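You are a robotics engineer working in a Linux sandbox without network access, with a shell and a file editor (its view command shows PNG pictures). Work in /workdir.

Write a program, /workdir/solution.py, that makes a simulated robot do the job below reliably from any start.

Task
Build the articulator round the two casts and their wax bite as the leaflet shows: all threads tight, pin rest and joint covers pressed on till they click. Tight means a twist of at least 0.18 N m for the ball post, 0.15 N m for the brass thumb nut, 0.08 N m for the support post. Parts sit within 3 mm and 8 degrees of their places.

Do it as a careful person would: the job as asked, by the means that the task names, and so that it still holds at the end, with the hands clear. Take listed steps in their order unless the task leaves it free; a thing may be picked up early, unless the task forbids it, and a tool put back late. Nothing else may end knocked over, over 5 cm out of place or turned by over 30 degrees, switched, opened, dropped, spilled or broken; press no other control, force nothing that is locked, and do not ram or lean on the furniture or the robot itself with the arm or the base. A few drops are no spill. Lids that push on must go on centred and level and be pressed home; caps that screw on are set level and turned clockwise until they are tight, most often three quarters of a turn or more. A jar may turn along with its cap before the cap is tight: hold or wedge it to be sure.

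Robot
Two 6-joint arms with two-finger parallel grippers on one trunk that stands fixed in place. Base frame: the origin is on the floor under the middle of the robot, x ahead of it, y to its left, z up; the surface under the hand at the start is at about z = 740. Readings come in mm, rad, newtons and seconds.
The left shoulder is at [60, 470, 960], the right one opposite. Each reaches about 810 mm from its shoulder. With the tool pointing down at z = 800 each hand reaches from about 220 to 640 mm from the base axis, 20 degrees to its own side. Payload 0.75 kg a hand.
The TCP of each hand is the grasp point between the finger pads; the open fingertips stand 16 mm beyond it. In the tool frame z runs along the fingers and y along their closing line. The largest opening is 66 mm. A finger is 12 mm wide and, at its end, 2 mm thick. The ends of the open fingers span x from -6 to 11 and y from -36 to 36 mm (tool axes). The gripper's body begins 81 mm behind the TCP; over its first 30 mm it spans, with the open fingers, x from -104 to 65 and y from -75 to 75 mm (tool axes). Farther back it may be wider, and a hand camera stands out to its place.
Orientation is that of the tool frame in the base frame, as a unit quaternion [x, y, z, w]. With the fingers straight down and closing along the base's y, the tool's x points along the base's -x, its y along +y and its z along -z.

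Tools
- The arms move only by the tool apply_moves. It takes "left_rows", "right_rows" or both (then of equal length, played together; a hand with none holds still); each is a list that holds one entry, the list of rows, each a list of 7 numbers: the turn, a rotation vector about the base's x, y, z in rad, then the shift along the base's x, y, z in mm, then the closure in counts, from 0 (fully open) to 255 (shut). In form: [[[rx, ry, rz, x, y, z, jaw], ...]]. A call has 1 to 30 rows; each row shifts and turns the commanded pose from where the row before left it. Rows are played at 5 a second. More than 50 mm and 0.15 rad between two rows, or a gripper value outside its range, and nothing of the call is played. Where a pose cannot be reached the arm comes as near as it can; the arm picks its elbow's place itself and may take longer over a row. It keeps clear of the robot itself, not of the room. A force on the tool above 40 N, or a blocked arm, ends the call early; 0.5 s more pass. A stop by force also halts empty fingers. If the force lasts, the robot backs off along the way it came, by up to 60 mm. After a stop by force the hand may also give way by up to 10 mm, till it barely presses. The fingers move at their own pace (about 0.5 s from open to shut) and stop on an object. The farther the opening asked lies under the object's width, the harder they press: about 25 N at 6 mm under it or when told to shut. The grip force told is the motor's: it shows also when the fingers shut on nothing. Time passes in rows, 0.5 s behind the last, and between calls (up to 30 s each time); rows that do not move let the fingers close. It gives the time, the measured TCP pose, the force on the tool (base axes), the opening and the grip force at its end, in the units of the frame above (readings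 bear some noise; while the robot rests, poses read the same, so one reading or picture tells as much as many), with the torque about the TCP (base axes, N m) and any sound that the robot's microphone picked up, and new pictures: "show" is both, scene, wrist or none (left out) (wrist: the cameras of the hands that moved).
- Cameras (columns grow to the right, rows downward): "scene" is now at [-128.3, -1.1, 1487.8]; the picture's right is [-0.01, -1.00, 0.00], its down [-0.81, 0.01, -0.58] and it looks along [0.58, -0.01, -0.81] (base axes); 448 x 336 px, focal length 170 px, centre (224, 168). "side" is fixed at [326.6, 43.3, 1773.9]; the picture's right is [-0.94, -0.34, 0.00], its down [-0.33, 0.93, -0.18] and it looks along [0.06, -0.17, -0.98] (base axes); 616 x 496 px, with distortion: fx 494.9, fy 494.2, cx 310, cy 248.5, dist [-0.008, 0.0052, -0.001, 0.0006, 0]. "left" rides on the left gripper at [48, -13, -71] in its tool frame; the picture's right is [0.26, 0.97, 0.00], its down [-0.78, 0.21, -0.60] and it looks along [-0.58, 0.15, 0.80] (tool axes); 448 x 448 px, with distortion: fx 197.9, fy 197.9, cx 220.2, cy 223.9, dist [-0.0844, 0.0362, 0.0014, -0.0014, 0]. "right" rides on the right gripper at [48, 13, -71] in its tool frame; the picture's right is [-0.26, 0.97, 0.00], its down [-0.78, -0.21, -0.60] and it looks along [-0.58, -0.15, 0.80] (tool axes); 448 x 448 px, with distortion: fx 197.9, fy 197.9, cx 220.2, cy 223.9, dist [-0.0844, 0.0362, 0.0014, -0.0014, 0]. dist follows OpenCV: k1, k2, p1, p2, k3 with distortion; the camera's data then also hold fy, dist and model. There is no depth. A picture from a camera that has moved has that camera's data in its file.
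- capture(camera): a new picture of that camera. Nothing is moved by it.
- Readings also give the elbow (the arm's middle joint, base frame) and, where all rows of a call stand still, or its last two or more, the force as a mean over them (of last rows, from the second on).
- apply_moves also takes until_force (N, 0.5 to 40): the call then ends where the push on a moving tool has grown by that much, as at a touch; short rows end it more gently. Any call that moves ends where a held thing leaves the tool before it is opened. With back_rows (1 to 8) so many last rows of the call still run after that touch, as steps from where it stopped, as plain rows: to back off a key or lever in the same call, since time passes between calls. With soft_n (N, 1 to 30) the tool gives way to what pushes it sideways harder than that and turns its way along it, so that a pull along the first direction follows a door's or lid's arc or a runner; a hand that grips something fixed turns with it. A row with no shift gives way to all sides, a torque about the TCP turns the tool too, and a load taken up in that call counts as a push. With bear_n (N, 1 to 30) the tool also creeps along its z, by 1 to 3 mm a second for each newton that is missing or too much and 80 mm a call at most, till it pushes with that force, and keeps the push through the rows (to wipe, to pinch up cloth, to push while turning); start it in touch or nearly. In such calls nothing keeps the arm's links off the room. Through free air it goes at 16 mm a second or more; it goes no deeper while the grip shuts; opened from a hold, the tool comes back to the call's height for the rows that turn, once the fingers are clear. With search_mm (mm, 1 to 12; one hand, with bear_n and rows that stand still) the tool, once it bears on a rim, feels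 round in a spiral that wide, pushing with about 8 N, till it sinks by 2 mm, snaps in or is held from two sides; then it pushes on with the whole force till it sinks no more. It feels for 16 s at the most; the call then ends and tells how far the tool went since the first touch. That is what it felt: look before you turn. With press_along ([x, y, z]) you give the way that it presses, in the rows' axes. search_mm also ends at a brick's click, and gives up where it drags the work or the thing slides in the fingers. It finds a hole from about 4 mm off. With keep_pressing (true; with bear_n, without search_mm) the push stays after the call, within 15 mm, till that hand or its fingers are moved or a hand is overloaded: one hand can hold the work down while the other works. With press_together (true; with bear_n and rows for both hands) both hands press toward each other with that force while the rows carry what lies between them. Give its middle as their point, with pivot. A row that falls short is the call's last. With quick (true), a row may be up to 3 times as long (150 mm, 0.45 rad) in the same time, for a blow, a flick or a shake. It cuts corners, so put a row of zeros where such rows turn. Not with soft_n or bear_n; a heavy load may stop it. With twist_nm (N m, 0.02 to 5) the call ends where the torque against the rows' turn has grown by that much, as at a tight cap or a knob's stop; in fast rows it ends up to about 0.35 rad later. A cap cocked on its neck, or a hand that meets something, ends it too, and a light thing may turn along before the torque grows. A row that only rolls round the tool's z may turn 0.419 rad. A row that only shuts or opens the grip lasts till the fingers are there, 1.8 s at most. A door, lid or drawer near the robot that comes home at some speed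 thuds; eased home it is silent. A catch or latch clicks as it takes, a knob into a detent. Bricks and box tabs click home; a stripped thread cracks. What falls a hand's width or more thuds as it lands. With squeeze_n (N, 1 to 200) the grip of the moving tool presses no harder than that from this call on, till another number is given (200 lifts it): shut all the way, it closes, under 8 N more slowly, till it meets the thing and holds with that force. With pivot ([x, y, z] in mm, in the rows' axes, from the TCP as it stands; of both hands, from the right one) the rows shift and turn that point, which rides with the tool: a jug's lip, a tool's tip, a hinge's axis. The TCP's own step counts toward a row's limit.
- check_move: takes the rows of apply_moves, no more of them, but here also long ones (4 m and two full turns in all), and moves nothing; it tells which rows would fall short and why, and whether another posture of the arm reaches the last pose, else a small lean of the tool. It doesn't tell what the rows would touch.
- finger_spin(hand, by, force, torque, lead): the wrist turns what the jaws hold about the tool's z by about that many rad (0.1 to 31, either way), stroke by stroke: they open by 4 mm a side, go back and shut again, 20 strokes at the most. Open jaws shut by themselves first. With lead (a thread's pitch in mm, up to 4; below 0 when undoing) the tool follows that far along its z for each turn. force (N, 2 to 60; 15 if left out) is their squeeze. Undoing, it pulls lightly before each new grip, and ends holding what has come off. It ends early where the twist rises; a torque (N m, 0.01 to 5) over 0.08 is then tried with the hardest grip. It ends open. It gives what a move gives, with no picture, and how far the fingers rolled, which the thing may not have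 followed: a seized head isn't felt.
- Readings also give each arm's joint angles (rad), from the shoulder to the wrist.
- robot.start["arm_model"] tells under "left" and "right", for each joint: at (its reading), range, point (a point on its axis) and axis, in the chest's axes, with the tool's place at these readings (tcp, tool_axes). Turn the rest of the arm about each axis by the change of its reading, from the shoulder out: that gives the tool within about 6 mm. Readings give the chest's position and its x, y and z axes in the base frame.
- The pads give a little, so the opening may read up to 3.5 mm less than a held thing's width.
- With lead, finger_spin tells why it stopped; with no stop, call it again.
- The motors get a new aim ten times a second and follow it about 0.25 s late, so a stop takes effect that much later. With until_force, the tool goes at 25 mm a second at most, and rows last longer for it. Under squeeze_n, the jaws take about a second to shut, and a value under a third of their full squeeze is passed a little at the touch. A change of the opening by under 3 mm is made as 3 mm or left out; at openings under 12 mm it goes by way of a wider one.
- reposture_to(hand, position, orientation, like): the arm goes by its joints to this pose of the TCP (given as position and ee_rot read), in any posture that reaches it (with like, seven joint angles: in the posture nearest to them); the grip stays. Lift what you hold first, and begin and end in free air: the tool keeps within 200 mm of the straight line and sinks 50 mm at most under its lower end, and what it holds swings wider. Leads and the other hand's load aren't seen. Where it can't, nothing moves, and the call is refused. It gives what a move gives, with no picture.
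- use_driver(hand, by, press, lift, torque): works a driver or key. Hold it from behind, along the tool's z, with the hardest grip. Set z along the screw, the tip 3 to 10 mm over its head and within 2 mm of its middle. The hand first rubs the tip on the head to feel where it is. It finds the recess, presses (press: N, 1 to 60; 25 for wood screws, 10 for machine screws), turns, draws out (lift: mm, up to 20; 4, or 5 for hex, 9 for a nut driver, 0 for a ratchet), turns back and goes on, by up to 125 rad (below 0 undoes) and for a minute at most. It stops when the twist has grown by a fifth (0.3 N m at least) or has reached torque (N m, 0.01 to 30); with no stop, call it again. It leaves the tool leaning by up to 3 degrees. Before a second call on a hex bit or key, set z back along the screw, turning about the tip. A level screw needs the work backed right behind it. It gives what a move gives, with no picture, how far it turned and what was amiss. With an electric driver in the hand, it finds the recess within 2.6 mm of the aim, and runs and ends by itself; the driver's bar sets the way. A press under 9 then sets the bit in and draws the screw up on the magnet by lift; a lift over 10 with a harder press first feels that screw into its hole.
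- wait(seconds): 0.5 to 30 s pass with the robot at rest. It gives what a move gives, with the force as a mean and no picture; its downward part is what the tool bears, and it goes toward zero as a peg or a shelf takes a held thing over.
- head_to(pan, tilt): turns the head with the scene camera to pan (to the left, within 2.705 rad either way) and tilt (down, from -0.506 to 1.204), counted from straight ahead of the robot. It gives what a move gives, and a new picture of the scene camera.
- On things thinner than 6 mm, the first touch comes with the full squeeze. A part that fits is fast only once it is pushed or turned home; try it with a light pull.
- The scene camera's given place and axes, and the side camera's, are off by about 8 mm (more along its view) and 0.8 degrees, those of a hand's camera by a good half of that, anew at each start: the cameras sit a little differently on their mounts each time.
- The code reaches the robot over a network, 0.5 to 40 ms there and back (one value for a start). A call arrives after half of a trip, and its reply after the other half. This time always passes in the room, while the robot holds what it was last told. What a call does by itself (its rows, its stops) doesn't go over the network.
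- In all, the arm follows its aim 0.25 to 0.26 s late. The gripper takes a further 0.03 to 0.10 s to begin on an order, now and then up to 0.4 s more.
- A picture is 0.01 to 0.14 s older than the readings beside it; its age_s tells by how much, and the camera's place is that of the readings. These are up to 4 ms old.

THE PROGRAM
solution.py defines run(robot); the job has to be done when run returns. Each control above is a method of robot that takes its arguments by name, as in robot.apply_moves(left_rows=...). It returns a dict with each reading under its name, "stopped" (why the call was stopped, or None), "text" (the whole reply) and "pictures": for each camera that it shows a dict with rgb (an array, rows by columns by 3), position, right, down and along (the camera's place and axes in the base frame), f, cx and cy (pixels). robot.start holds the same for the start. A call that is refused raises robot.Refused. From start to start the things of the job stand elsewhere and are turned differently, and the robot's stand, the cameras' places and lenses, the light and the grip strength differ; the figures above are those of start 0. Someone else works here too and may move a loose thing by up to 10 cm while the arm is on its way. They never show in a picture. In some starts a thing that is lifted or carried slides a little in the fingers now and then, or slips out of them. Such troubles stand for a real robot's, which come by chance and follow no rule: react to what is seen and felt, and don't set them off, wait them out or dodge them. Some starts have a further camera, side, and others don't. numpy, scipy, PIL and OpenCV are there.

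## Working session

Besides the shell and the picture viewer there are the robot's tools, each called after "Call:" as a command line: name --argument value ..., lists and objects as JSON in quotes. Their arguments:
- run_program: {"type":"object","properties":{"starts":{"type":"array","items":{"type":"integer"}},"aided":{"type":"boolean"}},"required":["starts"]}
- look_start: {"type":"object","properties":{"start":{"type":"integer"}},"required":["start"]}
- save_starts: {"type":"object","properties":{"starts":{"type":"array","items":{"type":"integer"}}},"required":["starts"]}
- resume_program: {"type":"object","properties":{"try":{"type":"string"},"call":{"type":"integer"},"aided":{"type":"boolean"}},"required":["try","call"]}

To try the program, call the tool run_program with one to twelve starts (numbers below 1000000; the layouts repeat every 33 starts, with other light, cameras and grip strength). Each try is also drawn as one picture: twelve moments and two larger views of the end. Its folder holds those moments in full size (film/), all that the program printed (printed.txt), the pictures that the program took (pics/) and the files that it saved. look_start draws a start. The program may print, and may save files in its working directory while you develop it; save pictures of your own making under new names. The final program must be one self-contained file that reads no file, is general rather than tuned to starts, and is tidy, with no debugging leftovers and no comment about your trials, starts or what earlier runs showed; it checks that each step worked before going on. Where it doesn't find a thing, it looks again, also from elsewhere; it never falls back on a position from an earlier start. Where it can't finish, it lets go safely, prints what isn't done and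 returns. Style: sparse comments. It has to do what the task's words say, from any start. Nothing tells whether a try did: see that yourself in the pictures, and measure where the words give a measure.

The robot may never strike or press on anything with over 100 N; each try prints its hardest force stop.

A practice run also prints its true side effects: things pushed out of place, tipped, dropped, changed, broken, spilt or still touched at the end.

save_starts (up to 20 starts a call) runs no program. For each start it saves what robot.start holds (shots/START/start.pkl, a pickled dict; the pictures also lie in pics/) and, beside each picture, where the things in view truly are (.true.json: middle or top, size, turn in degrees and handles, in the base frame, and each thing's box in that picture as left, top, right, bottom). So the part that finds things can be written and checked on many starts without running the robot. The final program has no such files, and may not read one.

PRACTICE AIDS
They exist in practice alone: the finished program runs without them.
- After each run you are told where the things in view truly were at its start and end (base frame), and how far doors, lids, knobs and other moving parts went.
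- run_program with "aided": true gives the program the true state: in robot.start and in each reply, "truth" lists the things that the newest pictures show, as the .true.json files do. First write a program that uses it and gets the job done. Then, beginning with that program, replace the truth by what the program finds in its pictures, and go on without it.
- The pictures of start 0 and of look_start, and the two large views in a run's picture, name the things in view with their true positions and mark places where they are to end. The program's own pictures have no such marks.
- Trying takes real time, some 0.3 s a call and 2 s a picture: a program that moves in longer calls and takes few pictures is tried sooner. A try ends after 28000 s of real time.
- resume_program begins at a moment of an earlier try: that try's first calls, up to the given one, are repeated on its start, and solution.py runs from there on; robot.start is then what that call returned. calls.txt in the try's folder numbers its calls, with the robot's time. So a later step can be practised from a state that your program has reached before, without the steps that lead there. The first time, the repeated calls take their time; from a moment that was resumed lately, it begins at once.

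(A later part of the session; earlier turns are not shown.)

```bash
cd /workdir && ls && wc -l src/* && cat mk.sh && cat ex5.py && cat ex7.py && cat devtail.py && cat e.sh
```

```text
ba.py
ba5b.pkl
base0.py
cams5.pkl
ctl0.py
ctl1.py
ctl2.py
ctl3.py
ctl4.py
d.sh
dev.py
devtail.py
e.sh
ed.py
err5.pkl
errfit.py
errfit2.py
ex2.py
ex3.py
ex4.py
ex5.py
ex6.py
ex7.py
ex_common.py
finger.pkl
fitfinger.py
fitfinger2.py
geo.py
kin.py
lay.py
logr.py
mk.sh
o1
o2
p.py
p1.py
p2.py
p3.py
pal.py
pics
rect.py
refine.py
runs
shapes_dev.py
shots
solution.py
src
src_021
src_024
start0
sv.py
t1.py
t10.py
t11.py
t12.py
t13.py
t14.py
t15.py
t16.py
t17.py
t18.py
t19.py
t2.py
t20.py
t21.py
t22.py
t23.py
t3.out
t3.py
t4.py
t5.py
t6.py
t7.py
t8.py
t9.py
v
vu.py
   116 src/a_geometry.py
    91 src/b_solids.py
   101 src/c_parts.py
   263 src/d_picture.py
   132 src/e_arm.py
   312 src/f_belief.py
   224 src/g_finder.py
   167 src/h_planner.py
   160 src/i_rig.py
   189 src/j_handling.py
   495 src/k_job.py
  2250 total
cat src/[a-z]_*.py devtail.py $1 > solution.py && python -c "import runpy;runpy.run_path('solution.py')['run']"
UPTO=19
def main(robot):
    job=Job(robot);tag=resumed(job)
    try:
        if tag is None:
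            try: job.survey()
            finally: report(job)
            checkpoint(job,'surveyed')
        while len(job.seated)<UPTO:
            job.fit(STEPS[len(job.seated)]);checkpoint(job,f'step {len(job.seated)}')
    except (Trouble,robot.Refused) as t:
        traceback.print_exc(file=robot.file);job.doubts.append(f'{t} at step {len(job.seated)}')
    job.park()
    print(job.doubts,robot.n,'calls',round(_time.process_time()),'cpu')
def main(robot):
    job=Job(robot);job.survey();checkpoint(job,'surveyed')
    for kind in ('pillar','pillar','pin','support','ball','ball','cover','cover','nut','rest'):
      body=next(b for b in job.loose(kind) if not getattr(b,'done',0));body.done=1
      for tilt in (0,35):
        try:
            def choose():
                pl=Planner(job.belief,body)
                return min(filter(None,[pl.plan(a,pl.picks(a,body.pose),body.pose) for a in job.arms.values()]),key=itemgetter(0),default=None)
            plan=job.pick(body,choose,lift=60 if kind=='pin' else 42)
            if not plan: print('no plan',kind);break
            arm=plan.arm
            if tilt: job.go(arm,shift(z=5)@arm.pose@turn(Y,-tilt*DEG*(.4 if kind=='pin' else 1)))
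            arm.held=None;job.set_jaws(arm,66);arm.held=body
            job.let_slip(arm)
        except Trouble as t:
            job.go(arm,job.raised(arm,shift(z=60)@arm.pose,0),look=True)
            found=job.seek(body,3)
            job.note('DROPPED',None,body,tilt,t,found)
            if not found or kind in ('cover','nut','rest'): break
    checkpoint(job,'dropped')
    for v in SURVEY: job.look_from(*v)
    checkpoint(job,'dropped')

import pickle, os, sys, glob, time as _time, traceback
np.set_printoptions(precision=1,suppress=True,linewidth=250)
KIND={'articulator base':'base','pillar':'pillar','cross bar':'bar','green mounting plate':'green','plaster block':'plaster','lower cast':'lower','wax bite':'wax','upper cast':'upper','red mounting plate':'red','upper arm':'arm','guide pin':'pin','ball post':'ball','pin rest':'rest'}
def truth_pose(x):
    k=KIND[x['name']];s=SHAPES[k];R=rot(Z*x['yaw']*DEG);m=(s.low+s.high)/2
    return k,pose(R,np.array(x['centre'])-R@m),x['tilt'],x['foot_top_z']
class Logged:
    def __init__(s,robot):
        s._r=robot;s.start=robot.start;s.Refused=robot.Refused;s.log=[('start',{},s.slim(robot.start))];s.n=0;s.truth={};s.file=open('dev.txt','w',buffering=1)
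    @staticmethod
    def slim(o):
        o=dict(o);o['pictures']={k:{**p,'rgb':None} for k,p in o.get('pictures',{}).items()};return o
    def __getattr__(s,name):
        f=getattr(s._r,name)
        def call(**kw):
            s.n+=1
            o=f(**kw);s.log.append((name,kw,s.slim(o)));s.heard=o.get('heard')
            extra=[l for l in o['text'].split('\n') if not l.startswith(('time','left','right','chest','head','stops so far','stopped'))]
            if o.get('stopped') or extra: print(f'  #{s.n} {name}',{k:v for k,v in kw.items() if 'rows' not in k},'STOP',o.get('stopped'),extra,file=s.file)
            if o.get('truth'): s.truth=[truth_pose(x) for x in o['truth'] if x['name'] in KIND];s.raw=o['truth']
            return o
        return call
def dev_note(self,tag,arm=None,body=None,*a):
    r=self.robot;txt=f'#{r.n} {self.reply["time"]:.0f}s {tag}'
    if body is not None:
        base=self.base.pose;L=inv(base)@body.pose if np.linalg.norm(between(base,body.pose)[:2])<100 and body.kind!='base' else None
        txt+=f' {body.kind} fit {body.fit if body.fit is None else round(body.fit,2)}'
        T=body.pose if L is None else L
        txt+=f' {"W" if L is None else "B"}{T[:3,3]} y{yaw_of(T)/DEG:.1f} t{tilt_of(T)/DEG:.1f}'
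        c=[x for x in r.truth if x[0]==body.kind];tb=[x for x in r.truth if x[0]=='base']
        if c and r.log[-1][2].get('truth'):
            x=min(c,key=lambda x:np.linalg.norm(between(x[1],body.pose)[:3]));T=x[1] if L is None or not tb else inv(tb[0][1])@x[1]
            txt+=f' TRUE{T[:3,3]} y{yaw_of(T)/DEG:.0f} t{x[2]}'
    if arm is not None: txt+=f' {arm.side[0]} w{arm.width:.1f} lean{tilt_of(arm.pose)/DEG:.0f} F{arm.force.round()}'
    print(txt,*[np.round(v,2) if isinstance(v,(float,np.ndarray)) else v for v in a],file=r.file)
Handling.note=dev_note
def freeze(job):
    B=job.belief;idx={id(m):i for i,m in enumerate(B.arms+B.bodies)};ref=lambda m:None if m is None else -1 if m is Bench else idx[id(m)]
    return dict(P=B.P.copy(),fixtures=B.fixtures,arms=[{**{k:(v.copy() if isinstance(v,np.ndarray) else v) for k,v in vars(a).items()},'held':ref(a.held)} for a in B.arms],
        bodies=[{**{k:v for k,v in vars(b).items() if k!='shape'},'parent':ref(b.parent)} for b in B.bodies],bench=job.bench.copy(),seated=[(ref(b),T) for b,T in job.seated.items()],n=job.robot.n)
def thaw(job,d):
    B=job.belief;B.P=d['P'].copy();B.fixtures=d.get('fixtures',[HOLDERS[k].cloud+p for k,p in (('pin',(582,187,740)),('pillar',(530,186,740)),('pillar',(478,186,740)))]);B.bodies=[Body(b['kind'],b['local']) for b in d['bodies']];M=B.arms+B.bodies;ref=lambda i:None if i is None else Bench if i<0 else M[i]
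    for a,v in zip(B.arms,d['arms']): vars(a).update({k:(x.copy() if isinstance(x,np.ndarray) else x) for k,x in v.items()});a.held=ref(v['held'])
    for b,v in zip(B.bodies,d['bodies']): vars(b).update(v);b.parent=ref(v['parent'])
    job.bench=d['bench'];job.seated={ref(x[0]):x[1] for x in d['seated'] if isinstance(x,tuple)}
def checkpoint(job,tag):
    pickle.dump((tag,freeze(job)),open(f'ck_{job.reply["time"]:.1f}_{job.reply["right_position"][0]:.1f}.pkl','wb'));print(f'CHECKPOINT {tag} call {job.robot.n}',file=job.robot.file)
def resumed(job):
    job.active=None
    if job.reply['time']==0: return None
    fs=sorted(glob.glob(f'/workdir/runs/*/ck_{job.reply["time"]:.1f}_*.pkl'))
    c=[pickle.load(open(f,'rb')) for f in fs]
    tag,d=min(c,key=lambda x:np.linalg.norm(x[1]['arms'][1]['reading'][:3,3]-job.reply['right_position']))
    thaw(job,d);job.robot.n=d['n'];return tag
_look=Rig.look
def dev_look(self,arm):
    try:
        st=freeze(self);st.pop('fixtures');st['P']=st['P'].astype(np.float32);st['bench']=None
    except Exception: st=None
    v=_look(self,arm)
    with open('looks.pkl','ab') as f: pickle.dump((self.robot.n,arm.side,st,{k:x for k,x in vars(v.picture).items() if k not in('rgb','soft')}),f)
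    return v
Rig.look=dev_look
def run(robot):
    robot=Logged(robot)
    try: main(robot)
    except Exception: traceback.print_exc(file=robot.file);print(traceback.format_exc()[-300:])
    finally: pickle.dump(robot.log,open('log.pkl','wb'))
def report(job):
    r=job.robot;T={}
    for n,kw,o in r.log:
        for x in o.get('truth') or []:
            if x['name'] in KIND: k,P,_,_=truth_pose(x);T[k,round(P[0,3]/15),round(P[1,3]/15)]=P
    out=[]
    for b in job.belief.bodies:
        c=[P for (k,_,_),P in T.items() if k==b.kind]
        if c:
            P=min(c,key=lambda P:np.linalg.norm(between(P,b.pose)[:2]));d=between(P,b.pose);y=0 if b.kind in ROUND else wrap(d[5],PERIODS.get(b.kind,2*np.pi))/DEG
            if np.linalg.norm(d[:2])>9 or abs(y)>4 and b.kind not in BOSSES: out.append(f'{b.kind} off {d[:2].round()} {y:.0f}')
    kinds=[b.kind for b in job.belief.bodies if not b.lost]
    print('SURVEY',r.n,'missing',[k for k,c in COUNTS.items() if kinds.count(k)<c],out,file=r.file)
#!/bin/sh
W=400 ./d.sh $1 | sed 's/ fit//; s/stopped in row//; s/the commanded pose is now the measured one//; s/^#\([0-9]*\) [0-9]*s/\1/; s/ lean/ l/; s/TRUE/T/' | cut -c1-${W:-150}
```

```bash
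cd /workdir && cat src/a_geometry.py src/b_solids.py src/c_parts.py
```

```text
"""Builds the dental articulator with two soft arms, guided by edge models fitted to the wrist pictures.

Lengths are in mm, angles in rad, poses are 4 x 4 matrices. A part's frame has its origin under
its middle, z up and y toward the articulator's back.
"""
from collections import namedtuple
from contextlib import suppress
from functools import cached_property
from itertools import product
from operator import itemgetter

import cv2
import numpy as np
from scipy.ndimage import map_coordinates
from scipy.spatial import cKDTree
from scipy.spatial.transform import Rotation

DEG = np.pi / 180
X, Y, Z = np.eye(3)


def rot(vector):
    return cv2.Rodrigues(np.asarray(vector, float))[0]


def rotvec(R):
    return Rotation.from_matrix(R).as_rotvec()


def pose(R=None, p=None):
    T = np.eye(4)
    if R is not None:
        T[:3, :3] = R
    if p is not None:
        T[:3, 3] = p
    return T


def shift(x=0.0, y=0.0, z=0.0):
    return pose(p=(x, y, z))


def turn(axis, angle):
    return pose(rot(axis * angle))


def inv(T):
    return pose(T[:3, :3].T, -T[:3, :3].T @ T[:3, 3])


def carry(T, points):
    return np.asarray(points, float) @ T[:3, :3].T + T[:3, 3]


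def between(A, B):
    """Shift and turn, in the outer axes, that take pose A to pose B."""
    return np.r_[B[:3, 3] - A[:3, 3], rotvec(B[:3, :3] @ A[:3, :3].T)]


def moved(T, step):
    return pose(rot(step[3:]) @ T[:3, :3], T[:3, 3] + step[:3])


def yaw_of(T):
    return np.arctan2(T[1, 0] - T[0, 1], T[0, 0] + T[1, 1])


def tilt_of(T):
    return np.arccos(np.clip(abs(T[2, 2]), 0, 1))


def wrap(angle, period=2 * np.pi):
    return (angle + period / 2) % period - period / 2


def unit(v):
    return v / (np.linalg.norm(v, axis=-1, keepdims=True) + 1e-12)


def skew(v):
    return np.array([[0, -v[2], v[1]], [v[2], 0, -v[0]], [-v[1], v[0], 0]])


# ---------------------------------------------------------------- arm kinematics

SHOULDER = {'left': np.array([60., 470, 960]), 'right': np.array([60., -470, 960])}
UPPER_LINK, FOREARM, HAND = np.array([59.55, 0, 300]), 300.0, 199.8
JOINT_MIN = np.array([-2.0, -1.6, 0.66, -2.0, 0.25, -2.8])
JOINT_MAX = np.array([2.0, 1.17, 2.9, 2.0, 2.1, 2.8])


def chain(side, q):
    """Tool pose at joint angles q, and its Jacobian."""
    R, p, points, axes = np.eye(3), SHOULDER[side], [], []
    links = (0 * X, UPPER_LINK, FOREARM * X, 0 * X, 0 * X, HAND * X)
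    for axis, angle, link in zip((Z, Y, Y, X, Y, X), q - [0, 0, np.pi / 2, 0, 0, 0], links):
        points.append(p)
        axes.append(R @ axis)
        R = R @ rot(axis * angle)
        p = p + R @ link
    axes = np.array(axes)
    return pose(R @ rot(Y * np.pi / 2), p), np.vstack([np.cross(axes, p - np.array(points)).T, axes.T])


def joints_for(side, T):
    """Elbow-up joint angles for tool pose T, or None where the arm is too short."""
    w = T[:3, 3] - T[:3, 2] * HAND - SHOULDER[side]
    upper, crank = np.linalg.norm(UPPER_LINK), np.arctan2(UPPER_LINK[0], UPPER_LINK[2])
    cos = (w @ w - upper ** 2 - FOREARM ** 2) / (2 * upper * FOREARM)
    if abs(cos) > 1:
        return None
    bend, pan = np.arccos(cos), np.arctan2(w[1], w[0])
    lift = np.arctan2(np.hypot(*w[:2]), w[2]) - np.arctan2(FOREARM * np.sin(bend), upper + FOREARM * cos)
    M = (rot(Z * pan) @ rot(Y * (lift + bend - np.pi / 2))).T @ T[:3, :3] @ rot(-Y * np.pi / 2)
    return np.array([pan, lift - crank, bend + crank, np.arctan2(M[1, 0], -M[2, 0]),
                     np.arccos(np.clip(M[0, 0], -1, 1)), np.arctan2(M[0, 1], M[0, 2])])


# ---------------------------------------------------------------- part models

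class Solid:
    """Convex solid between two level outlines with matching, counter-clockwise corners."""

    def __init__(self, colour, low, z0, z1, high=None, edges='tsb'):
        low = np.asarray(low, float)
        high = low if high is None else np.asarray(high, float)
        n = len(low)
        a, b = np.c_[low, np.full(n, z0)], np.c_[high, np.full(n, z1)]
        a2, b2 = np.roll(a, -1, 0), np.roll(b, -1, 0)
        side = unit(np.cross(a2 - a + b2 - b, b - a + b2 - a2))
        before, up = np.roll(side, 1, 0), np.tile(Z, (n, 1))
        self.colour = colour
        self.corners = np.vstack([a, b])
        self.normals = np.vstack([side, Z, -Z])
        self.offsets = (self.corners @ self.normals.T).max(0)
        self.centre = (self.corners.min(0) + self.corners.max(0)) / 2
        self.radius = np.linalg.norm(self.corners - self.centre, axis=1).max()
        groups = {'t': (b, b2, side, up), 's': (a, b, side, before), 'b': (a, a2, side, -up)}
        self.edges = np.concatenate([np.zeros((0, 4, 3))] + [np.stack(groups[k], 1) for k in edges])


class Shape:
    def __init__(self, *pieces, fillet=0.0):
        self.fillet = fillet
        self.solids = [s for piece in pieces for s in (piece if isinstance(piece, list) else [piece])]
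        self.edges = np.concatenate([s.edges for s in self.solids])
        self.corners = np.vstack([s.corners for s in self.solids])
        self.low, self.high = self.corners.min(0), self.corners.max(0)
        self.height = self.high[2]

    def distance(self, points):
        """Roughly the least distance of any of the points from the shape."""
        return min((points @ s.normals.T - s.offsets).max(1).min(initial=np.inf) for s in self.solids)

    @cached_property
    def cloud(self):
        """Points all over the sides and tops."""
        points = []
        for solid in self.solids:
            low, high = np.split(solid.corners, 2)
            rings = [low + (high - low) * t for t in np.linspace(0, 1, int((high - low)[0, 2] / 6) + 2)]
            rings += [high + (high.mean(0) - high) * t for t in (0.25, 0.5, 0.75)]
            for ring in rings:
                for a, b in zip(ring, np.roll(ring, -1, 0)):
                    points.append(np.linspace(a, b, int(np.linalg.norm(b - a) / 4) + 1, endpoint=False))
        points = np.vstack(points)
        return points[np.unique(np.rint(points / 3.5), axis=0, return_index=True)[1]]


def circle(r, x=0.0, y=0.0, n=None):
    n = n or (20 if r < 7 else 32 if r < 18 else 48)
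    a = np.arange(n) * 2 * np.pi / n
    return np.c_[np.cos(a), np.sin(a)] * r * (1 + 3.3 / n ** 2) + (x, y)


def rectangle(w, d, x=0.0, y=0.0):
    return np.array([(1, -1), (1, 1), (-1, 1), (-1, -1)]) * (w / 2, d / 2) + (x, y)


def mirrored(half):
    half = np.asarray(half, float)
    return np.vstack([half, (half * (-1, 1))[half[:, 0] > 1e-6][::-1]])


def turned(colour, profile, x=0.0, y=0.0, edges='tsb'):
    """Solids of revolution for a profile of (radius, z) points."""
    n = len(circle(max(r for r, _ in profile)))
    return [Solid(colour, circle(r0, x, y, n), z0, z1, circle(r1, x, y, n), edges)
            for (r0, z0), (r1, z1) in zip(profile, profile[1:]) if z1 > z0]


def hole(r, z, x=0.0, y=0.0, colour='hole'):
    return Solid(colour, circle(r, x, y), z - 0.1, z + 0.05, edges='t')


def key(colour, z, edges=''):
    return [Solid(colour, rectangle(24.2, 10.4), z, z + 3, edges=edges),
            Solid(colour, rectangle(24.2, 10.4), z + 3, z + 5, rectangle(21, 7), edges)]


def arch(colour, inner, outer, z0, z1, back=20.5, edges='tsb', a=22.9, b=38.6, end=1.56):
    """A band along the dental arch, between two offsets from its middle line."""
    t = np.linspace(-end, end, 19)
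    middle = np.c_[a * np.sin(t), back + b * np.cos(end) - b * np.cos(t)]
    out = unit(np.c_[b * np.sin(t), -a * np.cos(t)])
    near, far = middle + inner * out, middle + outer * out
    return [Solid(colour, [near[i], far[i], far[i + 1], near[i + 1]], z0, z1, edges=edges) for i in range(18)]


# Log colour relative to the bench top, and its spread.
PALETTE = {
    'table': ((-0.05, 0, 0), (0.25, 0.025, 0.03)),
    'blue': ((-0.9, -0.53, 0.55), (0.3, 0.1, 0.08)),
    'sky': ((-0.15, -0.27, 0.21), (0.25, 0.05, 0.04)),
    'green': ((-0.5, -0.77, -0.33), (0.3, 0.14, 0.08)),
    'red': ((-0.6, 0.96, 0.04), (0.3, 0.13, 0.07)),
    'orange': ((-0.4, 0.48, -0.47), (0.3, 0.07, 0.12)),
    'pink': ((-0.35, 0.52, 0.29), (0.3, 0.1, 0.06)),
    'yellow': ((-0.35, 0.07, -0.44), (0.3, 0.04, 0.08)),
    'brass': ((-0.65, 0.23, -0.82), (0.4, 0.08, 0.2)),
    'white': ((0.15, -0.05, 0.1), (0.22, 0.02, 0.02)),
    'black': ((-1.3, -0.04, 0.11), (0.3, 0.06, 0.07)),
    'hole': ((-1.7, -0.15, 0.2), (0.4, 0.25, 0.3)),
    'gap': ((-1.2, -0.15, 0.2), (0.5, 0.3, 0.3)),
    'steel': ((-0.25, -0.04, 0.09), (0.4, 0.06, 0.08)),
    'mirror': ((-0.3, -0.02, 0.1), (0.5, 0.2, 0.15)),
    'hand': ((-1.5, -0.04, 0.1), (0.4, 0.06, 0.08)),
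}
COLOUR_INDEX = {name: i for i, name in enumerate(PALETTE)}
COLOURS, COLOUR_SPREADS = np.array(list(PALETTE.values())).transpose(1, 0, 2)


def finger(sign):
    """One finger with a small margin, in the tool frame of shut jaws."""
    def section(x0, x1, y0, y1):
        return rectangle(x1 - x0, y1 - y0, (x0 + x1) / 2, sign * (y0 + y1) / 2)

    return Shape(Solid('hand', section(-21, 20, 4.3, 25), -36, 16.7, section(-1.8, 9.3, -0.5, 3), ''),
                 Solid('hand', section(-26.5, 28, 5.5, 36), -48, -36, section(-21, 22, 4.3, 36), ''),
                 Solid('hand', section(-28, 28, 5.5, 37), -81, -48, section(-26.5, 28, 5.5, 36), ''))


FINGERS = {sign: finger(sign) for sign in (-1, 1)}
PAD, FINGERTIPS = np.array([3.4, 0, 11]), np.array([3.7, 0, 16])
PALM = Shape(Solid('hand', rectangle(62, 150, -4), -111, -81, edges=''),
             Solid('hand', rectangle(74, 46, -67), -130, -81, edges=''),
             Solid('hand', rectangle(46, 76, 49), -111, -58, edges=''),
             Solid('hand', rectangle(90, 90), -245, -111, edges=''))

DECK, ROD_X, ROD_Y, NOSE_Y = 14.4, 55.3, 65.0, -63.0


def base_shape():
    a = np.linspace(0, 1.4, 6)
    nose = np.c_[8.45 + 14.2 * np.sin(a), -70.8 - 14.2 * np.cos(a)]
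    rod = [(3.8, DECK), (3.8, 105), (3, 108)]
    return Shape(Solid('blue', rectangle(144, 31.5, 0, ROD_Y), 3.3, DECK),
                 Solid('blue', mirrored([*nose, (34.2, -12.5), (34.2, 55)]), 3.3, DECK),
                 Solid('blue', rectangle(20, 140), 0, 3.1, edges=''), key('mirror', DECK, 'tsb'),
                 turned('mirror', [(5, DECK), (5, 22.6)], 0, NOSE_Y, 't'),
                 *[turned('steel', rod, x, ROD_Y, 'ts') for x in (-ROD_X, ROD_X)])


def arm_shape():
    rings = [turned('mirror', [(8.7, 9.9), (8.7, 15.8)], x, ROD_Y, 't') + [hole(6, 15.8, x, ROD_Y)]
             for x in (-ROD_X, ROD_X)]
    return Shape(Solid('blue', rectangle(140, 27.5, 0, 64.9), 0, 9.9),
                 Solid('blue', rectangle(27.7, 132.4, 0, -10.2), 0, 9.9),
                 Solid('gap', rectangle(13.9, 13.9), 9.8, 9.95, edges='t'),
                 turned('blue', [(9.6, 9.9), (9.6, 21.8)], 0, NOSE_Y), hole(4.4, 21.8, 0, NOSE_Y),
                 turned('mirror', [(3.2, 9.9), (3.2, 19.3)], 0, ROD_Y, 'ts'), *rings, fillet=0.45)


def cast_outline():
    a = np.linspace(0, np.pi / 2, 15)
    return mirrored([*np.c_[29.05 * np.sin(a), 8.6 - 33.8 * np.cos(a)], (29, 19.9), (22, 26.8)])


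def ball_shape():
    a = np.linspace(-0.9, 1.45, 7)
    return Shape(turned('brass', [(12.6, 0), (12.6, 12.7), (8.8, 12.7), (8.8, 23.1)]),
                 turned('mirror', list(zip(6 * np.cos(a), 30 + 6 * np.sin(a))), edges=''), fillet=0.2)


SCREWED, CAPS = ('ball', 'support', 'nut'), ('rest', 'cover')
ROUND = (*SCREWED, *CAPS, 'pillar', 'pin')
HOLDERS = {'pillar': Shape(Solid('steel', rectangle(54, 40), 0, 6), turned('steel', [(4, 6), (4, 26)])),
           'pin': Shape(Solid('steel', rectangle(44, 44), 0, 46))}
SHAPES = {
    'base': base_shape(),
    'rest': Shape(turned('orange', [(17, 0), (17, 16.2)]), fillet=0.75),
    'pillar': Shape(turned('steel', [(10, 0), (10, 70)]), hole(4.4, 70)),
    'bar': Shape(Solid('blue', rectangle(140, 23.8), 0, 12), hole(4.7, 12, -ROD_X), hole(4.7, 12, ROD_X)),
    'ball': ball_shape(),
    'green': Shape(turned('green', [(28, 0), (28, 10)]), key('green', 10)),
    'plaster': Shape(Solid('white', cast_outline(), 0, 17), key('white', 17)),
    'lower': Shape(Solid('yellow', cast_outline(), 0, 11.7), arch('yellow', -4, 4.5, 11.7, 23.5, 22, '')),
    'wax': Shape(arch('pink', -9.6, -6.9, 0, 11), arch('pink', 4.5, 6.8, 0, 11), arch('pink', -8, 6, 4, 7, edges='')),
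    'upper': Shape(Solid('sky', cast_outline(), 12.4, 24), key('sky', 24), arch('sky', -4, 4.5, 0, 12.4, 22, '')),
    'red': Shape(turned('red', [(28, 0), (28, 9.7)]), Solid('mirror', rectangle(12, 12), 9.7, 16, edges=''),
                 Solid('mirror', rectangle(12, 12), 16, 18.5, rectangle(8, 8), ''),
                 turned('mirror', [(3.9, 18.5), (3.9, 32)])),
    'arm': arm_shape(),
    'support': Shape(turned('steel', [(9, 0), (9, 22), (4.9, 25), (4.9, 36)]), turned('black', [(5.7, 36), (5.7, 40.3)])),
    'nut': Shape(turned('brass', [(14.6, 0), (14.6, 13.9)]), hole(4.5, 13.9, colour='mirror')),
    'pin': Shape(turned('steel', [(1, 0), (4, 15), (4, 110.8)]), turned('red', [(8, 110.8), (8, 131)]), fillet=0.3),
    'cover': Shape(turned('black', [(12.8, 0), (12.8, 17)]), fillet=1.1),
}
```

```bash
cd /workdir && cat src/d_picture.py src/e_arm.py
```

```text
# ---------------------------------------------------------------- pictures and their edges

def log_colour(rgb):
    """Log brightness, red over green and blue over green."""
    L = np.log(np.maximum(rgb, 0) + 8.0)
    return np.stack([np.log(np.maximum(rgb, 0).mean(-1) + 8.0), L[..., 0] - L[..., 1], L[..., 2] - L[..., 1]], -1)


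class Picture:
    def __init__(self, data):
        self.rgb = np.asarray(data['rgb'], np.float32)
        self.focal = np.array([data['f'], data.get('fy', data['f'])], float)
        self.centre = np.array([data['cx'], data['cy']], float)
        self.dist = np.array(data.get('dist', np.zeros(5)), float)
        self.size = np.array(self.rgb.shape[1::-1])
        self.soft = log_colour(cv2.GaussianBlur(self.rgb, (0, 0), 0.9)).astype(np.float32)

    def project(self, points):
        depth = np.maximum(points[..., 2], 1e-3)
        x, y = np.clip(points[..., 0] / depth, -2.5, 2.5), np.clip(points[..., 1] / depth, -2.5, 2.5)
        k1, k2, p1, p2, k3 = self.dist
        r = x * x + y * y
        bent = np.stack([x * k + 2 * p1 * x * y + p2 * (r + 2 * x * x),
                         y * k + p1 * (r + 2 * y * y) + 2 * p2 * x * y], -1)
        return np.where(points[..., 2:] > 5, bent * self.focal + self.centre, -1e3)

    def rays(self, pixels):
        flat = ((np.asarray(pixels, float) - self.centre) / self.focal).reshape(-1, 1, 2)
        if not len(flat):
            return np.zeros((0, 3))
        xy = cv2.undistortPointsIter(flat, np.eye(3), self.dist, None, None, (3, 15, 1e-8))[:, 0]
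        return np.c_[xy, np.ones(len(xy))]

    def inside(self, pixels, margin=4):
        return ((pixels > margin) & (pixels < self.size - 1 - margin)).all(-1)

    def sample(self, pixels, image=None):
        image = self.rgb if image is None else image
        at = [pixels[..., 1], pixels[..., 0]]
        if image.ndim == 2:
            return map_coordinates(image, at, order=1, mode='nearest')
        return np.stack([map_coordinates(image[..., c], at, order=1, mode='nearest') for c in range(3)], -1)

    def profiles(self, pixels, normals, steps):
        """Colours along each normal, averaged a little along the edge."""
        line = pixels[:, None] + normals[:, None] * steps[None, :, None]
        along = normals[:, None, ::-1] * (1, -1)
        return sum(self.sample(line + k * along) for k in (-1, 0, 1)) / 3


GRAZING = 0.3  # Seen more flatly than this, the glossy blue paint mirrors the bench.


def cast(scene, rays):
    """For rays from the camera through (shape, pose in the camera) pairs: depth, colour, normal, owner."""
    n = len(rays)
    depth, colour = np.full(n, np.inf), np.full(n, COLOUR_INDEX['table'])
    normal, owner = np.zeros((n, 3)), np.full(n, -1)
    length = np.linalg.norm(rays, axis=1)
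    for number, (shape, T) in enumerate(scene):
        eye, local = inv(T)[:3, 3], rays @ T[:3, :3]

        def passing(chosen, centre, radius):
            to = centre - eye
            ahead = np.maximum(local[chosen] @ to / length[chosen], 0)
            return chosen[to @ to - ahead ** 2 < radius ** 2]

        near = passing(np.arange(n), (shape.low + shape.high) / 2, np.linalg.norm(shape.high - shape.low) / 2)
        for solid in shape.solids if len(near) else ():
            i = passing(near, solid.centre, solid.radius)
            if not len(i):
                continue
            slope = local[i] @ solid.normals.T
            slope[slope == 0] = 1e-12
            t = (solid.offsets - solid.normals @ eye) / slope
            entries = np.where(slope < 0, t, -np.inf)
            enter, leave = entries.max(1), np.where(slope > 0, t, np.inf).min(1)
            hit = (enter < leave) & (enter > 0) & (enter < depth[i])
            i = i[hit]
            depth[i], colour[i], owner[i] = enter[hit], COLOUR_INDEX[solid.colour], number
            normal[i] = solid.normals[entries[hit].argmax(1)] @ T[:3, :3].T
            if solid.colour == 'blue':
                colour[i[-(normal[i] * rays[i]).sum(1) < GRAZING * length[i]]] = COLOUR_INDEX['table']
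    return depth, colour, normal, owner


def edge_points(picture, shape, T, spacing=3.0):
    """Points along the outlines and creases of a shape: edge number and the share along that edge."""
    a, b, n1, n2 = shape.edges.transpose(1, 0, 2)
    eye = inv(T)[:3, 3] - a
    front1, front2 = (n1 * eye).sum(1) > 0, (n2 * eye).sum(1) > 0
    drawn = np.flatnonzero((front1 != front2) | (front1 & ((n1 * n2).sum(1) < 0.8)))
    ends = [carry(T, p[drawn]) for p in (a, b)]
    ends = [p[:, :2] / np.maximum(p[:, 2:], 15) * picture.focal for p in ends]
    lengths = np.minimum(np.linalg.norm(ends[1] - ends[0], axis=1), 500)
    total = np.cumsum(lengths)
    if not len(total):
        return drawn, total
    at = np.arange(spacing / 2, total[-1], spacing)
    k = np.searchsorted(total, at)
    return drawn[k], 1 - (total[k] - at) / lengths[k]


def rounding(sight, tangent, n1, n2):
    """How far a sharp edge appears shifted when it is rounded with a radius of one."""
    cos = (n1 * n2).sum(1, keepdims=True)
    across = unit(np.cross(sight, tangent))
    across *= np.sign((across * (n1 + n2)).sum(1, keepdims=True))
    crease = ((sight * n1).sum(1, keepdims=True) > 0) & ((sight * n2).sum(1, keepdims=True) > 0)
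    return (cos < 0.8) * (np.where(crease, unit(n1 + n2), across) - (n1 + n2) / (1 + cos))


class Edges:
    """The visible edge points of the chosen members of a scene, with the colours on both sides."""

    def __init__(self, picture, scene, chosen):
        parts = []
        for number in chosen:
            shape, T = scene[number]
            edge, share = edge_points(picture, shape, T)
            a, b, n1, n2 = shape.edges[edge].transpose(1, 0, 2)
            local = a + (b - a) * share[:, None]
            inset = rounding(inv(T)[:3, 3] - local, unit(b - a), n1, n2) * shape.fillet
            parts.append((np.full(len(edge), number), edge, share, inset @ T[:3, :3].T, carry(T, local),
                          unit(b - a) @ T[:3, :3].T, (n1 + n2) @ T[:3, :3].T))
        self.picture = picture
        self.owner, self.edge, self.share, self.inset, self.point, self.tangent, outward = map(
            np.concatenate, zip(*parts))
        self.pixel = picture.project(self.point)
        along = unit(picture.project(self.point + 0.01 * self.tangent) - self.pixel)
        self.normal = along[:, ::-1] * (1, -1)
        outward = picture.project(self.point + 0.01 * outward) - self.pixel
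        self.normal *= np.where((outward * self.normal).sum(1) < 0, -1, 1)[:, None]
        self.keep(picture.inside(self.pixel))
        self.keep(cast(scene, self.point / self.point[:, 2:])[0] > self.point[:, 2] - 0.4)
        probes = self.pixel[None] + np.array([-2.2, -0.4, 0.4, 2.2])[:, None, None] * self.normal
        depth, colour, normal, _ = (v.reshape(4, len(self.owner), *v.shape[1:])
                                    for v in cast(scene, picture.rays(probes)))
        self.inner, self.outer = colour[1], colour[2]
        clean = (colour[0] == colour[1]) & (colour[2] == colour[3]) & (colour != COLOUR_INDEX['hand']).all(0)
        bend = (normal[:-1] * normal[1:]).sum(-1)
        step = np.abs(np.minimum(depth[1], 1e4) - np.minimum(depth[2], 1e4)) > 5
        crease = ((bend[1] < 0.8) | step) & (bend[0] > 0.8) & (bend[2] > 0.8)
        expected = COLOURS[self.inner] - COLOURS[self.outer]
        weights = expected / (COLOUR_SPREADS[self.inner] ** 2 + COLOUR_SPREADS[self.outer] ** 2)
        contrast = (weights * expected).sum(1)
        self.known, self.weights = contrast > 4, weights / np.maximum(contrast, 1e-6)[:, None]
        self.point += self.inset
        self.pixel = picture.project(self.point)
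        self.keep(clean & ((self.inner != self.outer) | crease & (self.inner != COLOUR_INDEX['table'])))

    def keep(self, chosen):
        for name, value in vars(self).items():
            if isinstance(value, np.ndarray):
                setattr(self, name, value[chosen])

    def responses(self, reach):
        """How well a step at each half pixel along the normal matches the colours expected there."""
        steps = np.arange(-reach - 4, reach + 4.01, 0.5)
        profile = self.picture.profiles(self.pixel, self.normal, steps)
        L = log_colour(profile)
        change = (L[:, 3:-13] + L[:, 5:-11] - L[:, 11:-5] - L[:, 13:-3]) / 2
        shade = np.abs(L[:, 6:-10, 0] - L[:, 10:-6, 0]) / 0.2
        return profile, steps, np.where(self.known[:, None], (change * self.weights[:, None]).sum(-1), shade)

    def search(self, shifts):
        """How well the edges match the picture when they are moved by each of these whole pixels."""
        chosen = np.unique(np.linspace(0, len(self.owner) - 1, 120).astype(int))
        known, soft = self.known[chosen], self.picture.soft
        sides = []
        for side in (-1.8, 1.8):
            at = np.rint(self.pixel[chosen] + side * self.normal[chosen]).astype(int)[:, None] + shifts
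            at = np.clip(at, 0, self.picture.size - 1)
            sides.append(soft[at[..., 1], at[..., 0]])
        change = sides[0] - sides[1]
        match = np.where(known[:, None], (change * self.weights[chosen, None]).sum(-1), np.abs(change[..., 0]) / 0.4)
        return np.average(np.clip(np.minimum(match, 2.6 - match), 0, 1), 0, np.where(known, 1, 0.3))

    def measure(self, reach):
        """Finds each edge within its reach in pixels: sets `found` and `seen`, the plane through it."""
        reach = np.broadcast_to(reach, self.owner.shape)
        profile, steps, response = self.responses(int(np.ceil(reach.max(initial=1))) + 1)
        offsets = steps[8:-8]
        peak = np.zeros(response.shape, bool)
        peak[:, 1:-1] = (response[:, 1:-1] >= response[:, :-2]) & (response[:, 1:-1] > response[:, 2:])
        away = np.abs(offsets) / (reach[:, None] + 0.5)
        score = np.where(peak & (away <= 1) & (response > 0.3), np.minimum(response, 1) * (1 - 0.6 * away ** 2), 0)
        best, rows = score.argmax(1), np.arange(len(score))
        self.found = score[rows, best] > 0
        self.strength = np.minimum(response[rows, best], 1)
        self.offset = refine_steps(profile, steps, best + 8, self.known)
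        self.seen = self.picture.rays(self.pixel + self.normal * self.offset[:, None])
        plane = np.cross(self.seen, self.tangent)
        plane /= np.linalg.norm(plane[:, :2], axis=1, keepdims=True) + 1e-9
        self.plane = plane * np.sign((plane[:, :2] * self.normal).sum(1))[:, None] * self.picture.focal[0]


def refine_steps(profile, steps, index, by_hue):
    """Sub-pixel place of a colour step, blind to shading on either side where the hues differ."""
    rows = np.arange(len(profile))
    inner, outer = profile[rows, index - 4], profile[rows, index + 4]
    shading = 0.15 * by_hue[:, None, None]
    spread = 9 * np.eye(3) + shading ** 2 * (inner[:, :, None] * inner[:, None] + outer[:, :, None] * outer[:, None])
    weights = np.linalg.solve(spread, (outer - inner)[:, :, None])
    rise = np.maximum(np.diff((profile @ weights)[..., 0], axis=1), 0)
    middles, place = (steps[1:] + steps[:-1]) / 2, steps[index]
    for _ in range(4):
        w = rise * np.exp(-0.5 * ((middles - place[:, None]) / 1.3) ** 2) + 1e-12
        place = (w * middles).sum(1) / w.sum(1)
    return np.clip(place, steps[index] - 1.5, steps[index] + 1.5)


def finger_outline(width):
    """Points on the fingers' outlines as the wrist camera sees them, their tangents and outward ways."""
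    lines = [((5.8, 0, 16), (0.1, 0, 16), (0, 1, 3), Z),
             ((-0.99, -0.06, 16), (-24.87, 6.54, -50), (0.04, 0.95, 24), -X),
             ((8.56, 2.4, 16), (18.97, 24.05, -35), (0.04, 0.75, 20), X + Z),
             ((24.1, 20, -41.83), (24.1, 30, -41.83), (0, 1, 6), X + Z)]
    found = []
    for mirror in np.array([[1, 1, 1], [1, -1, 1]]):
        for a, b, span, outward in lines:
            along = np.subtract(b, a)
            found += [np.array([a + along * t + Y * width / 2, unit(along), outward]) * mirror
                      for t in np.linspace(*span)]
    return np.array(found).transpose(1, 0, 2)


def fit_mount(nominal, views):
    """The camera's place on the hand, from the fingers' outlines in (picture, opening) pairs."""
    def projected(step, picture, width):
        T = inv(nominal @ pose(rot(step[3:]), step[:3]))
        points, tangents, outward = finger_outline(width)
        pixel, ahead, out = (picture.project(carry(T, points + 0.01 * v)) for v in (0, tangents, outward))
        normal = unit(ahead - pixel)[:, ::-1] * (1, -1)
        return pixel, normal * np.sign((normal * (out - pixel)).sum(1))[:, None]

    greys = [picture.rgb.mean(2) / np.percentile(picture.rgb.mean(2), 65) for picture, _ in views]
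    grid = np.mgrid[-9:9.1:1.5, -9:9.1:1.5, -18:18.1:2].reshape(3, -1).T
    scores = 0
    for (picture, width), grey in zip(views, greys):
        blurred, normal = cv2.GaussianBlur(np.minimum(grey, 0.6), (0, 0), 2), projected(np.zeros(6), picture, width)[1]
        pixel = picture.project(carry(inv(nominal), finger_outline(width)[0]) - grid[:, None])
        rise = picture.sample(pixel + 3 * normal, blurred) - picture.sample(pixel - 3 * normal, blurred)
        scores = scores + (rise * picture.inside(pixel, 0)).sum(1)
    step, prior = np.r_[grid[scores.argmax()], 0, 0, 0], np.diag(np.repeat([4, 0.006], 3) ** -2.0)
    for reach in (5, 4, 3, 2, 2, 2):
        A, b = prior.copy(), -prior @ step
        for (picture, width), grey in zip(views, greys):
            pixel, normal = projected(step, picture, width)
            steps = np.arange(-reach - 3, reach + 3.01, 0.5)
            profile = picture.profiles(pixel, normal, steps)
            shade = profile.mean(2) * grey.mean() / picture.rgb.mean()
            rise = (shade[:, 8:-4] - shade[:, 4:-8]) * (shade[:, 4:-8] < 0.55)
            offset = refine_steps(profile, steps, rise.argmax(1) + 6, np.zeros(len(pixel)))
            J = np.array([((projected(step + e, picture, width)[0] - pixel) * normal).sum(1)
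                          for e in np.eye(6) * 1e-4]).T / 1e-4
            weight = (rise.max(1) > 0.12) * picture.inside(pixel) / (0.06 + (offset / reach) ** 2)
            A, b = A + J.T @ (J * weight[:, None]), b + J.T @ (weight * offset)
        step = step + np.linalg.solve(A, b)
    return nominal @ pose(rot(step[3:]), step[:3])


# ---------------------------------------------------------------- one arm

NOMINAL_MOUNT = {'left': pose(rot([-0.5438, -0.4187, 1.2641]), [48.3, -12.8, -70.2]),
                 'right': pose(rot([-0.4483, -0.5821, 1.7594]), [48.3, 12.8, -70.2])}
OPEN = 66.0
STIFFNESS = 1000 * np.array([43, 215, 235, 10, 45, 10])


class Trouble(Exception):
    """A step did not work out."""


def downward(yaw=0.0, lean=0.0):
    return rot(Z * yaw) @ rot(Y * (np.pi - lean))


def lever(point):
    """Turns a shift and a turn about a point into the same motion about the origin."""
    M = np.eye(6)
    M[:3, 3:] = skew(point)
    return M


def both_axes(R):
    return np.kron(np.eye(2), R)


def gravity_loads(q):
    fore = q[1] + q[2] - np.pi / 2
    hand = np.cos(fore) * np.cos(q[4]) - np.sin(fore) * np.sin(q[4]) * np.cos(q[3])
    return np.array([0, np.sin(q[1] + 0.2) + 0.6 * np.cos(fore), np.cos(fore) + 0.3 * hand, 0, hand, 0])


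class Arm:
    """Tracks where the tool truly is, and leads each soft joint by its friction lag.

    `error` holds joint offsets, a shift of the stand, a shift of the tool, the joints' flex under
    gravity and a local remainder that fades as the arm moves on.
    """
    OFFSETS, STAND, TOOL, FLEX, LOCAL = slice(0, 6), slice(6, 9), slice(9, 12), slice(12, 15), slice(15, 21)
    SIZE = 21

    def __init__(self, side, reply):
        self.side, self.error, self.slot = side, np.zeros(self.SIZE), None
        self.mount = NOMINAL_MOUNT[side]
        self.command, self.jaw, self.held = None, 0, None
        self.lag = np.array([[-2, 8, -6, -2, -2, -2], [2, 38, 16, 2, 5, 2]]) / 1000
        self.heading = np.zeros(6, int)
        self.read(reply)

    def read(self, reply):
        side = self.side
        self.reading = pose(Rotation.from_quat(reply[side + '_ee_rot']).as_matrix(), reply[side + '_position'])
        told = np.array(reply[side + '_joint angles'])[[0, 1, 3, 4, 5, 6]]
        self.q = told * ([-1, 1, 1, -1, 1, -1] if side == 'left' else 1)
        T, J = chain(side, self.q)
        weight = np.diag([1, 1, 1, 200, 200, 200]) ** 2
        self.q += np.linalg.solve(J.T @ weight @ J + 400 * np.eye(6), J.T @ weight @ between(T, self.reading))
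        self.width, self.force = reply[side + '_gripper_width'], np.array(reply[side + '_ft_force'])

    def joint_error(self, q):
        flex = np.zeros(6)
        flex[[1, 2, 4]] = self.error[self.FLEX]
        return self.error[self.OFFSETS] + flex * (gravity_loads(q) - [0, 1.1, 0.9, 0, 0, 0])

    def pose_at(self, q):
        T = chain(self.side, q + self.joint_error(q))[0]
        return moved(pose(p=self.error[self.STAND]) @ T @ pose(p=self.error[self.TOOL]), self.error[self.LOCAL])

    def joints_at(self, T):
        """Joint readings at which the tool truly has pose T, or None."""
        T = pose(p=-self.error[self.STAND]) @ moved(T, -self.error[self.LOCAL]) @ pose(p=-self.error[self.TOOL])
        q = joints_for(self.side, T)
        return None if q is None else q - self.joint_error(q - self.joint_error(q))

    @property
    def pose(self):
        return self.pose_at(self.q)

    def correct(self, step):
        self.error += step

    def twist(self, size):
        """How the tool moves with each entry of the belief."""
        T, J = chain(self.side, self.q + self.joint_error(self.q))
        flex = (J * (gravity_loads(self.q) - [0, 1.1, 0.9, 0, 0, 0]))[:, [1, 2, 4]]
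        G = np.zeros((6, size))
        G[:, self.slot] = lever(self.pose[:3, 3]) @ np.c_[J, np.eye(6, 3), both_axes(T[:3, :3])[:, :3], flex, np.eye(6)]
        return G

    def prior(self):
        spread = np.diag(np.r_[0.013, 0.007, 0.008, 0.05, 0.04, 0.05, [2.5] * 3, [0.7] * 3, [0.005] * 3, LOCAL_SPREAD])
        spread[self.STAND, self.OFFSETS] = -chain(self.side, self.q)[1][:3] @ spread[self.OFFSETS, self.OFFSETS]
        return spread @ spread.T

    def lead(self, q, heading):
        """The joint aim that brings each joint to q when it arrives from the given side."""
        return q - self.lag[1 * heading, np.arange(6)] * self.lag_scale(q)

    def give(self, q, force):
        """How far the joints yield when the tool presses down with this force."""
        return -force * chain(self.side, q)[1][2] / STIFFNESS

    @staticmethod
    def lag_scale(q):
        return np.r_[1, 0.3 + 0.5 * max(gravity_loads(q)[1], 0.3), 1, 1, 1, 1]

    def rows_for(self, path, jaw, force=0.0):
        """Rows that take the commanded pose through a path of joint readings, pressing down with a force."""
        rows, last = [], self.q
        for q in path:
            self.heading = np.where(np.abs(q - last) > 0.002, q < last, self.heading)
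            aim, last = self.lead(q, self.heading), np.where(np.abs(q - last) > 0.002, q, last)
            rows += self.rows_to(chain(self.side, aim + self.give(q, force))[0], jaw)
        return rows

    def rows_to(self, T, jaw):
        step = between(self.command, T)
        n = int(max(np.linalg.norm(step[:3]) / 49, np.linalg.norm(step[3:]) / 0.147)) + 1
        self.command = T
        return [[*map(float, step[3:] / n), *map(float, step[:3] / n), jaw]] * n

    def learn_lag(self, goal):
        miss = np.clip((self.q - goal) / self.lag_scale(goal), -0.02, 0.02)
        self.lag += miss * np.where(self.heading == [[0], [1]], 0.55, 0.2)
        middle, half = self.lag.mean(0), np.maximum(np.diff(self.lag, axis=0)[0] / 2, 0)
        self.lag = np.array([middle - half, middle + half])


LOCAL_SPREAD = np.r_[0.7, 0.7, 0.7, np.full(3, 0.2 * DEG)]
```

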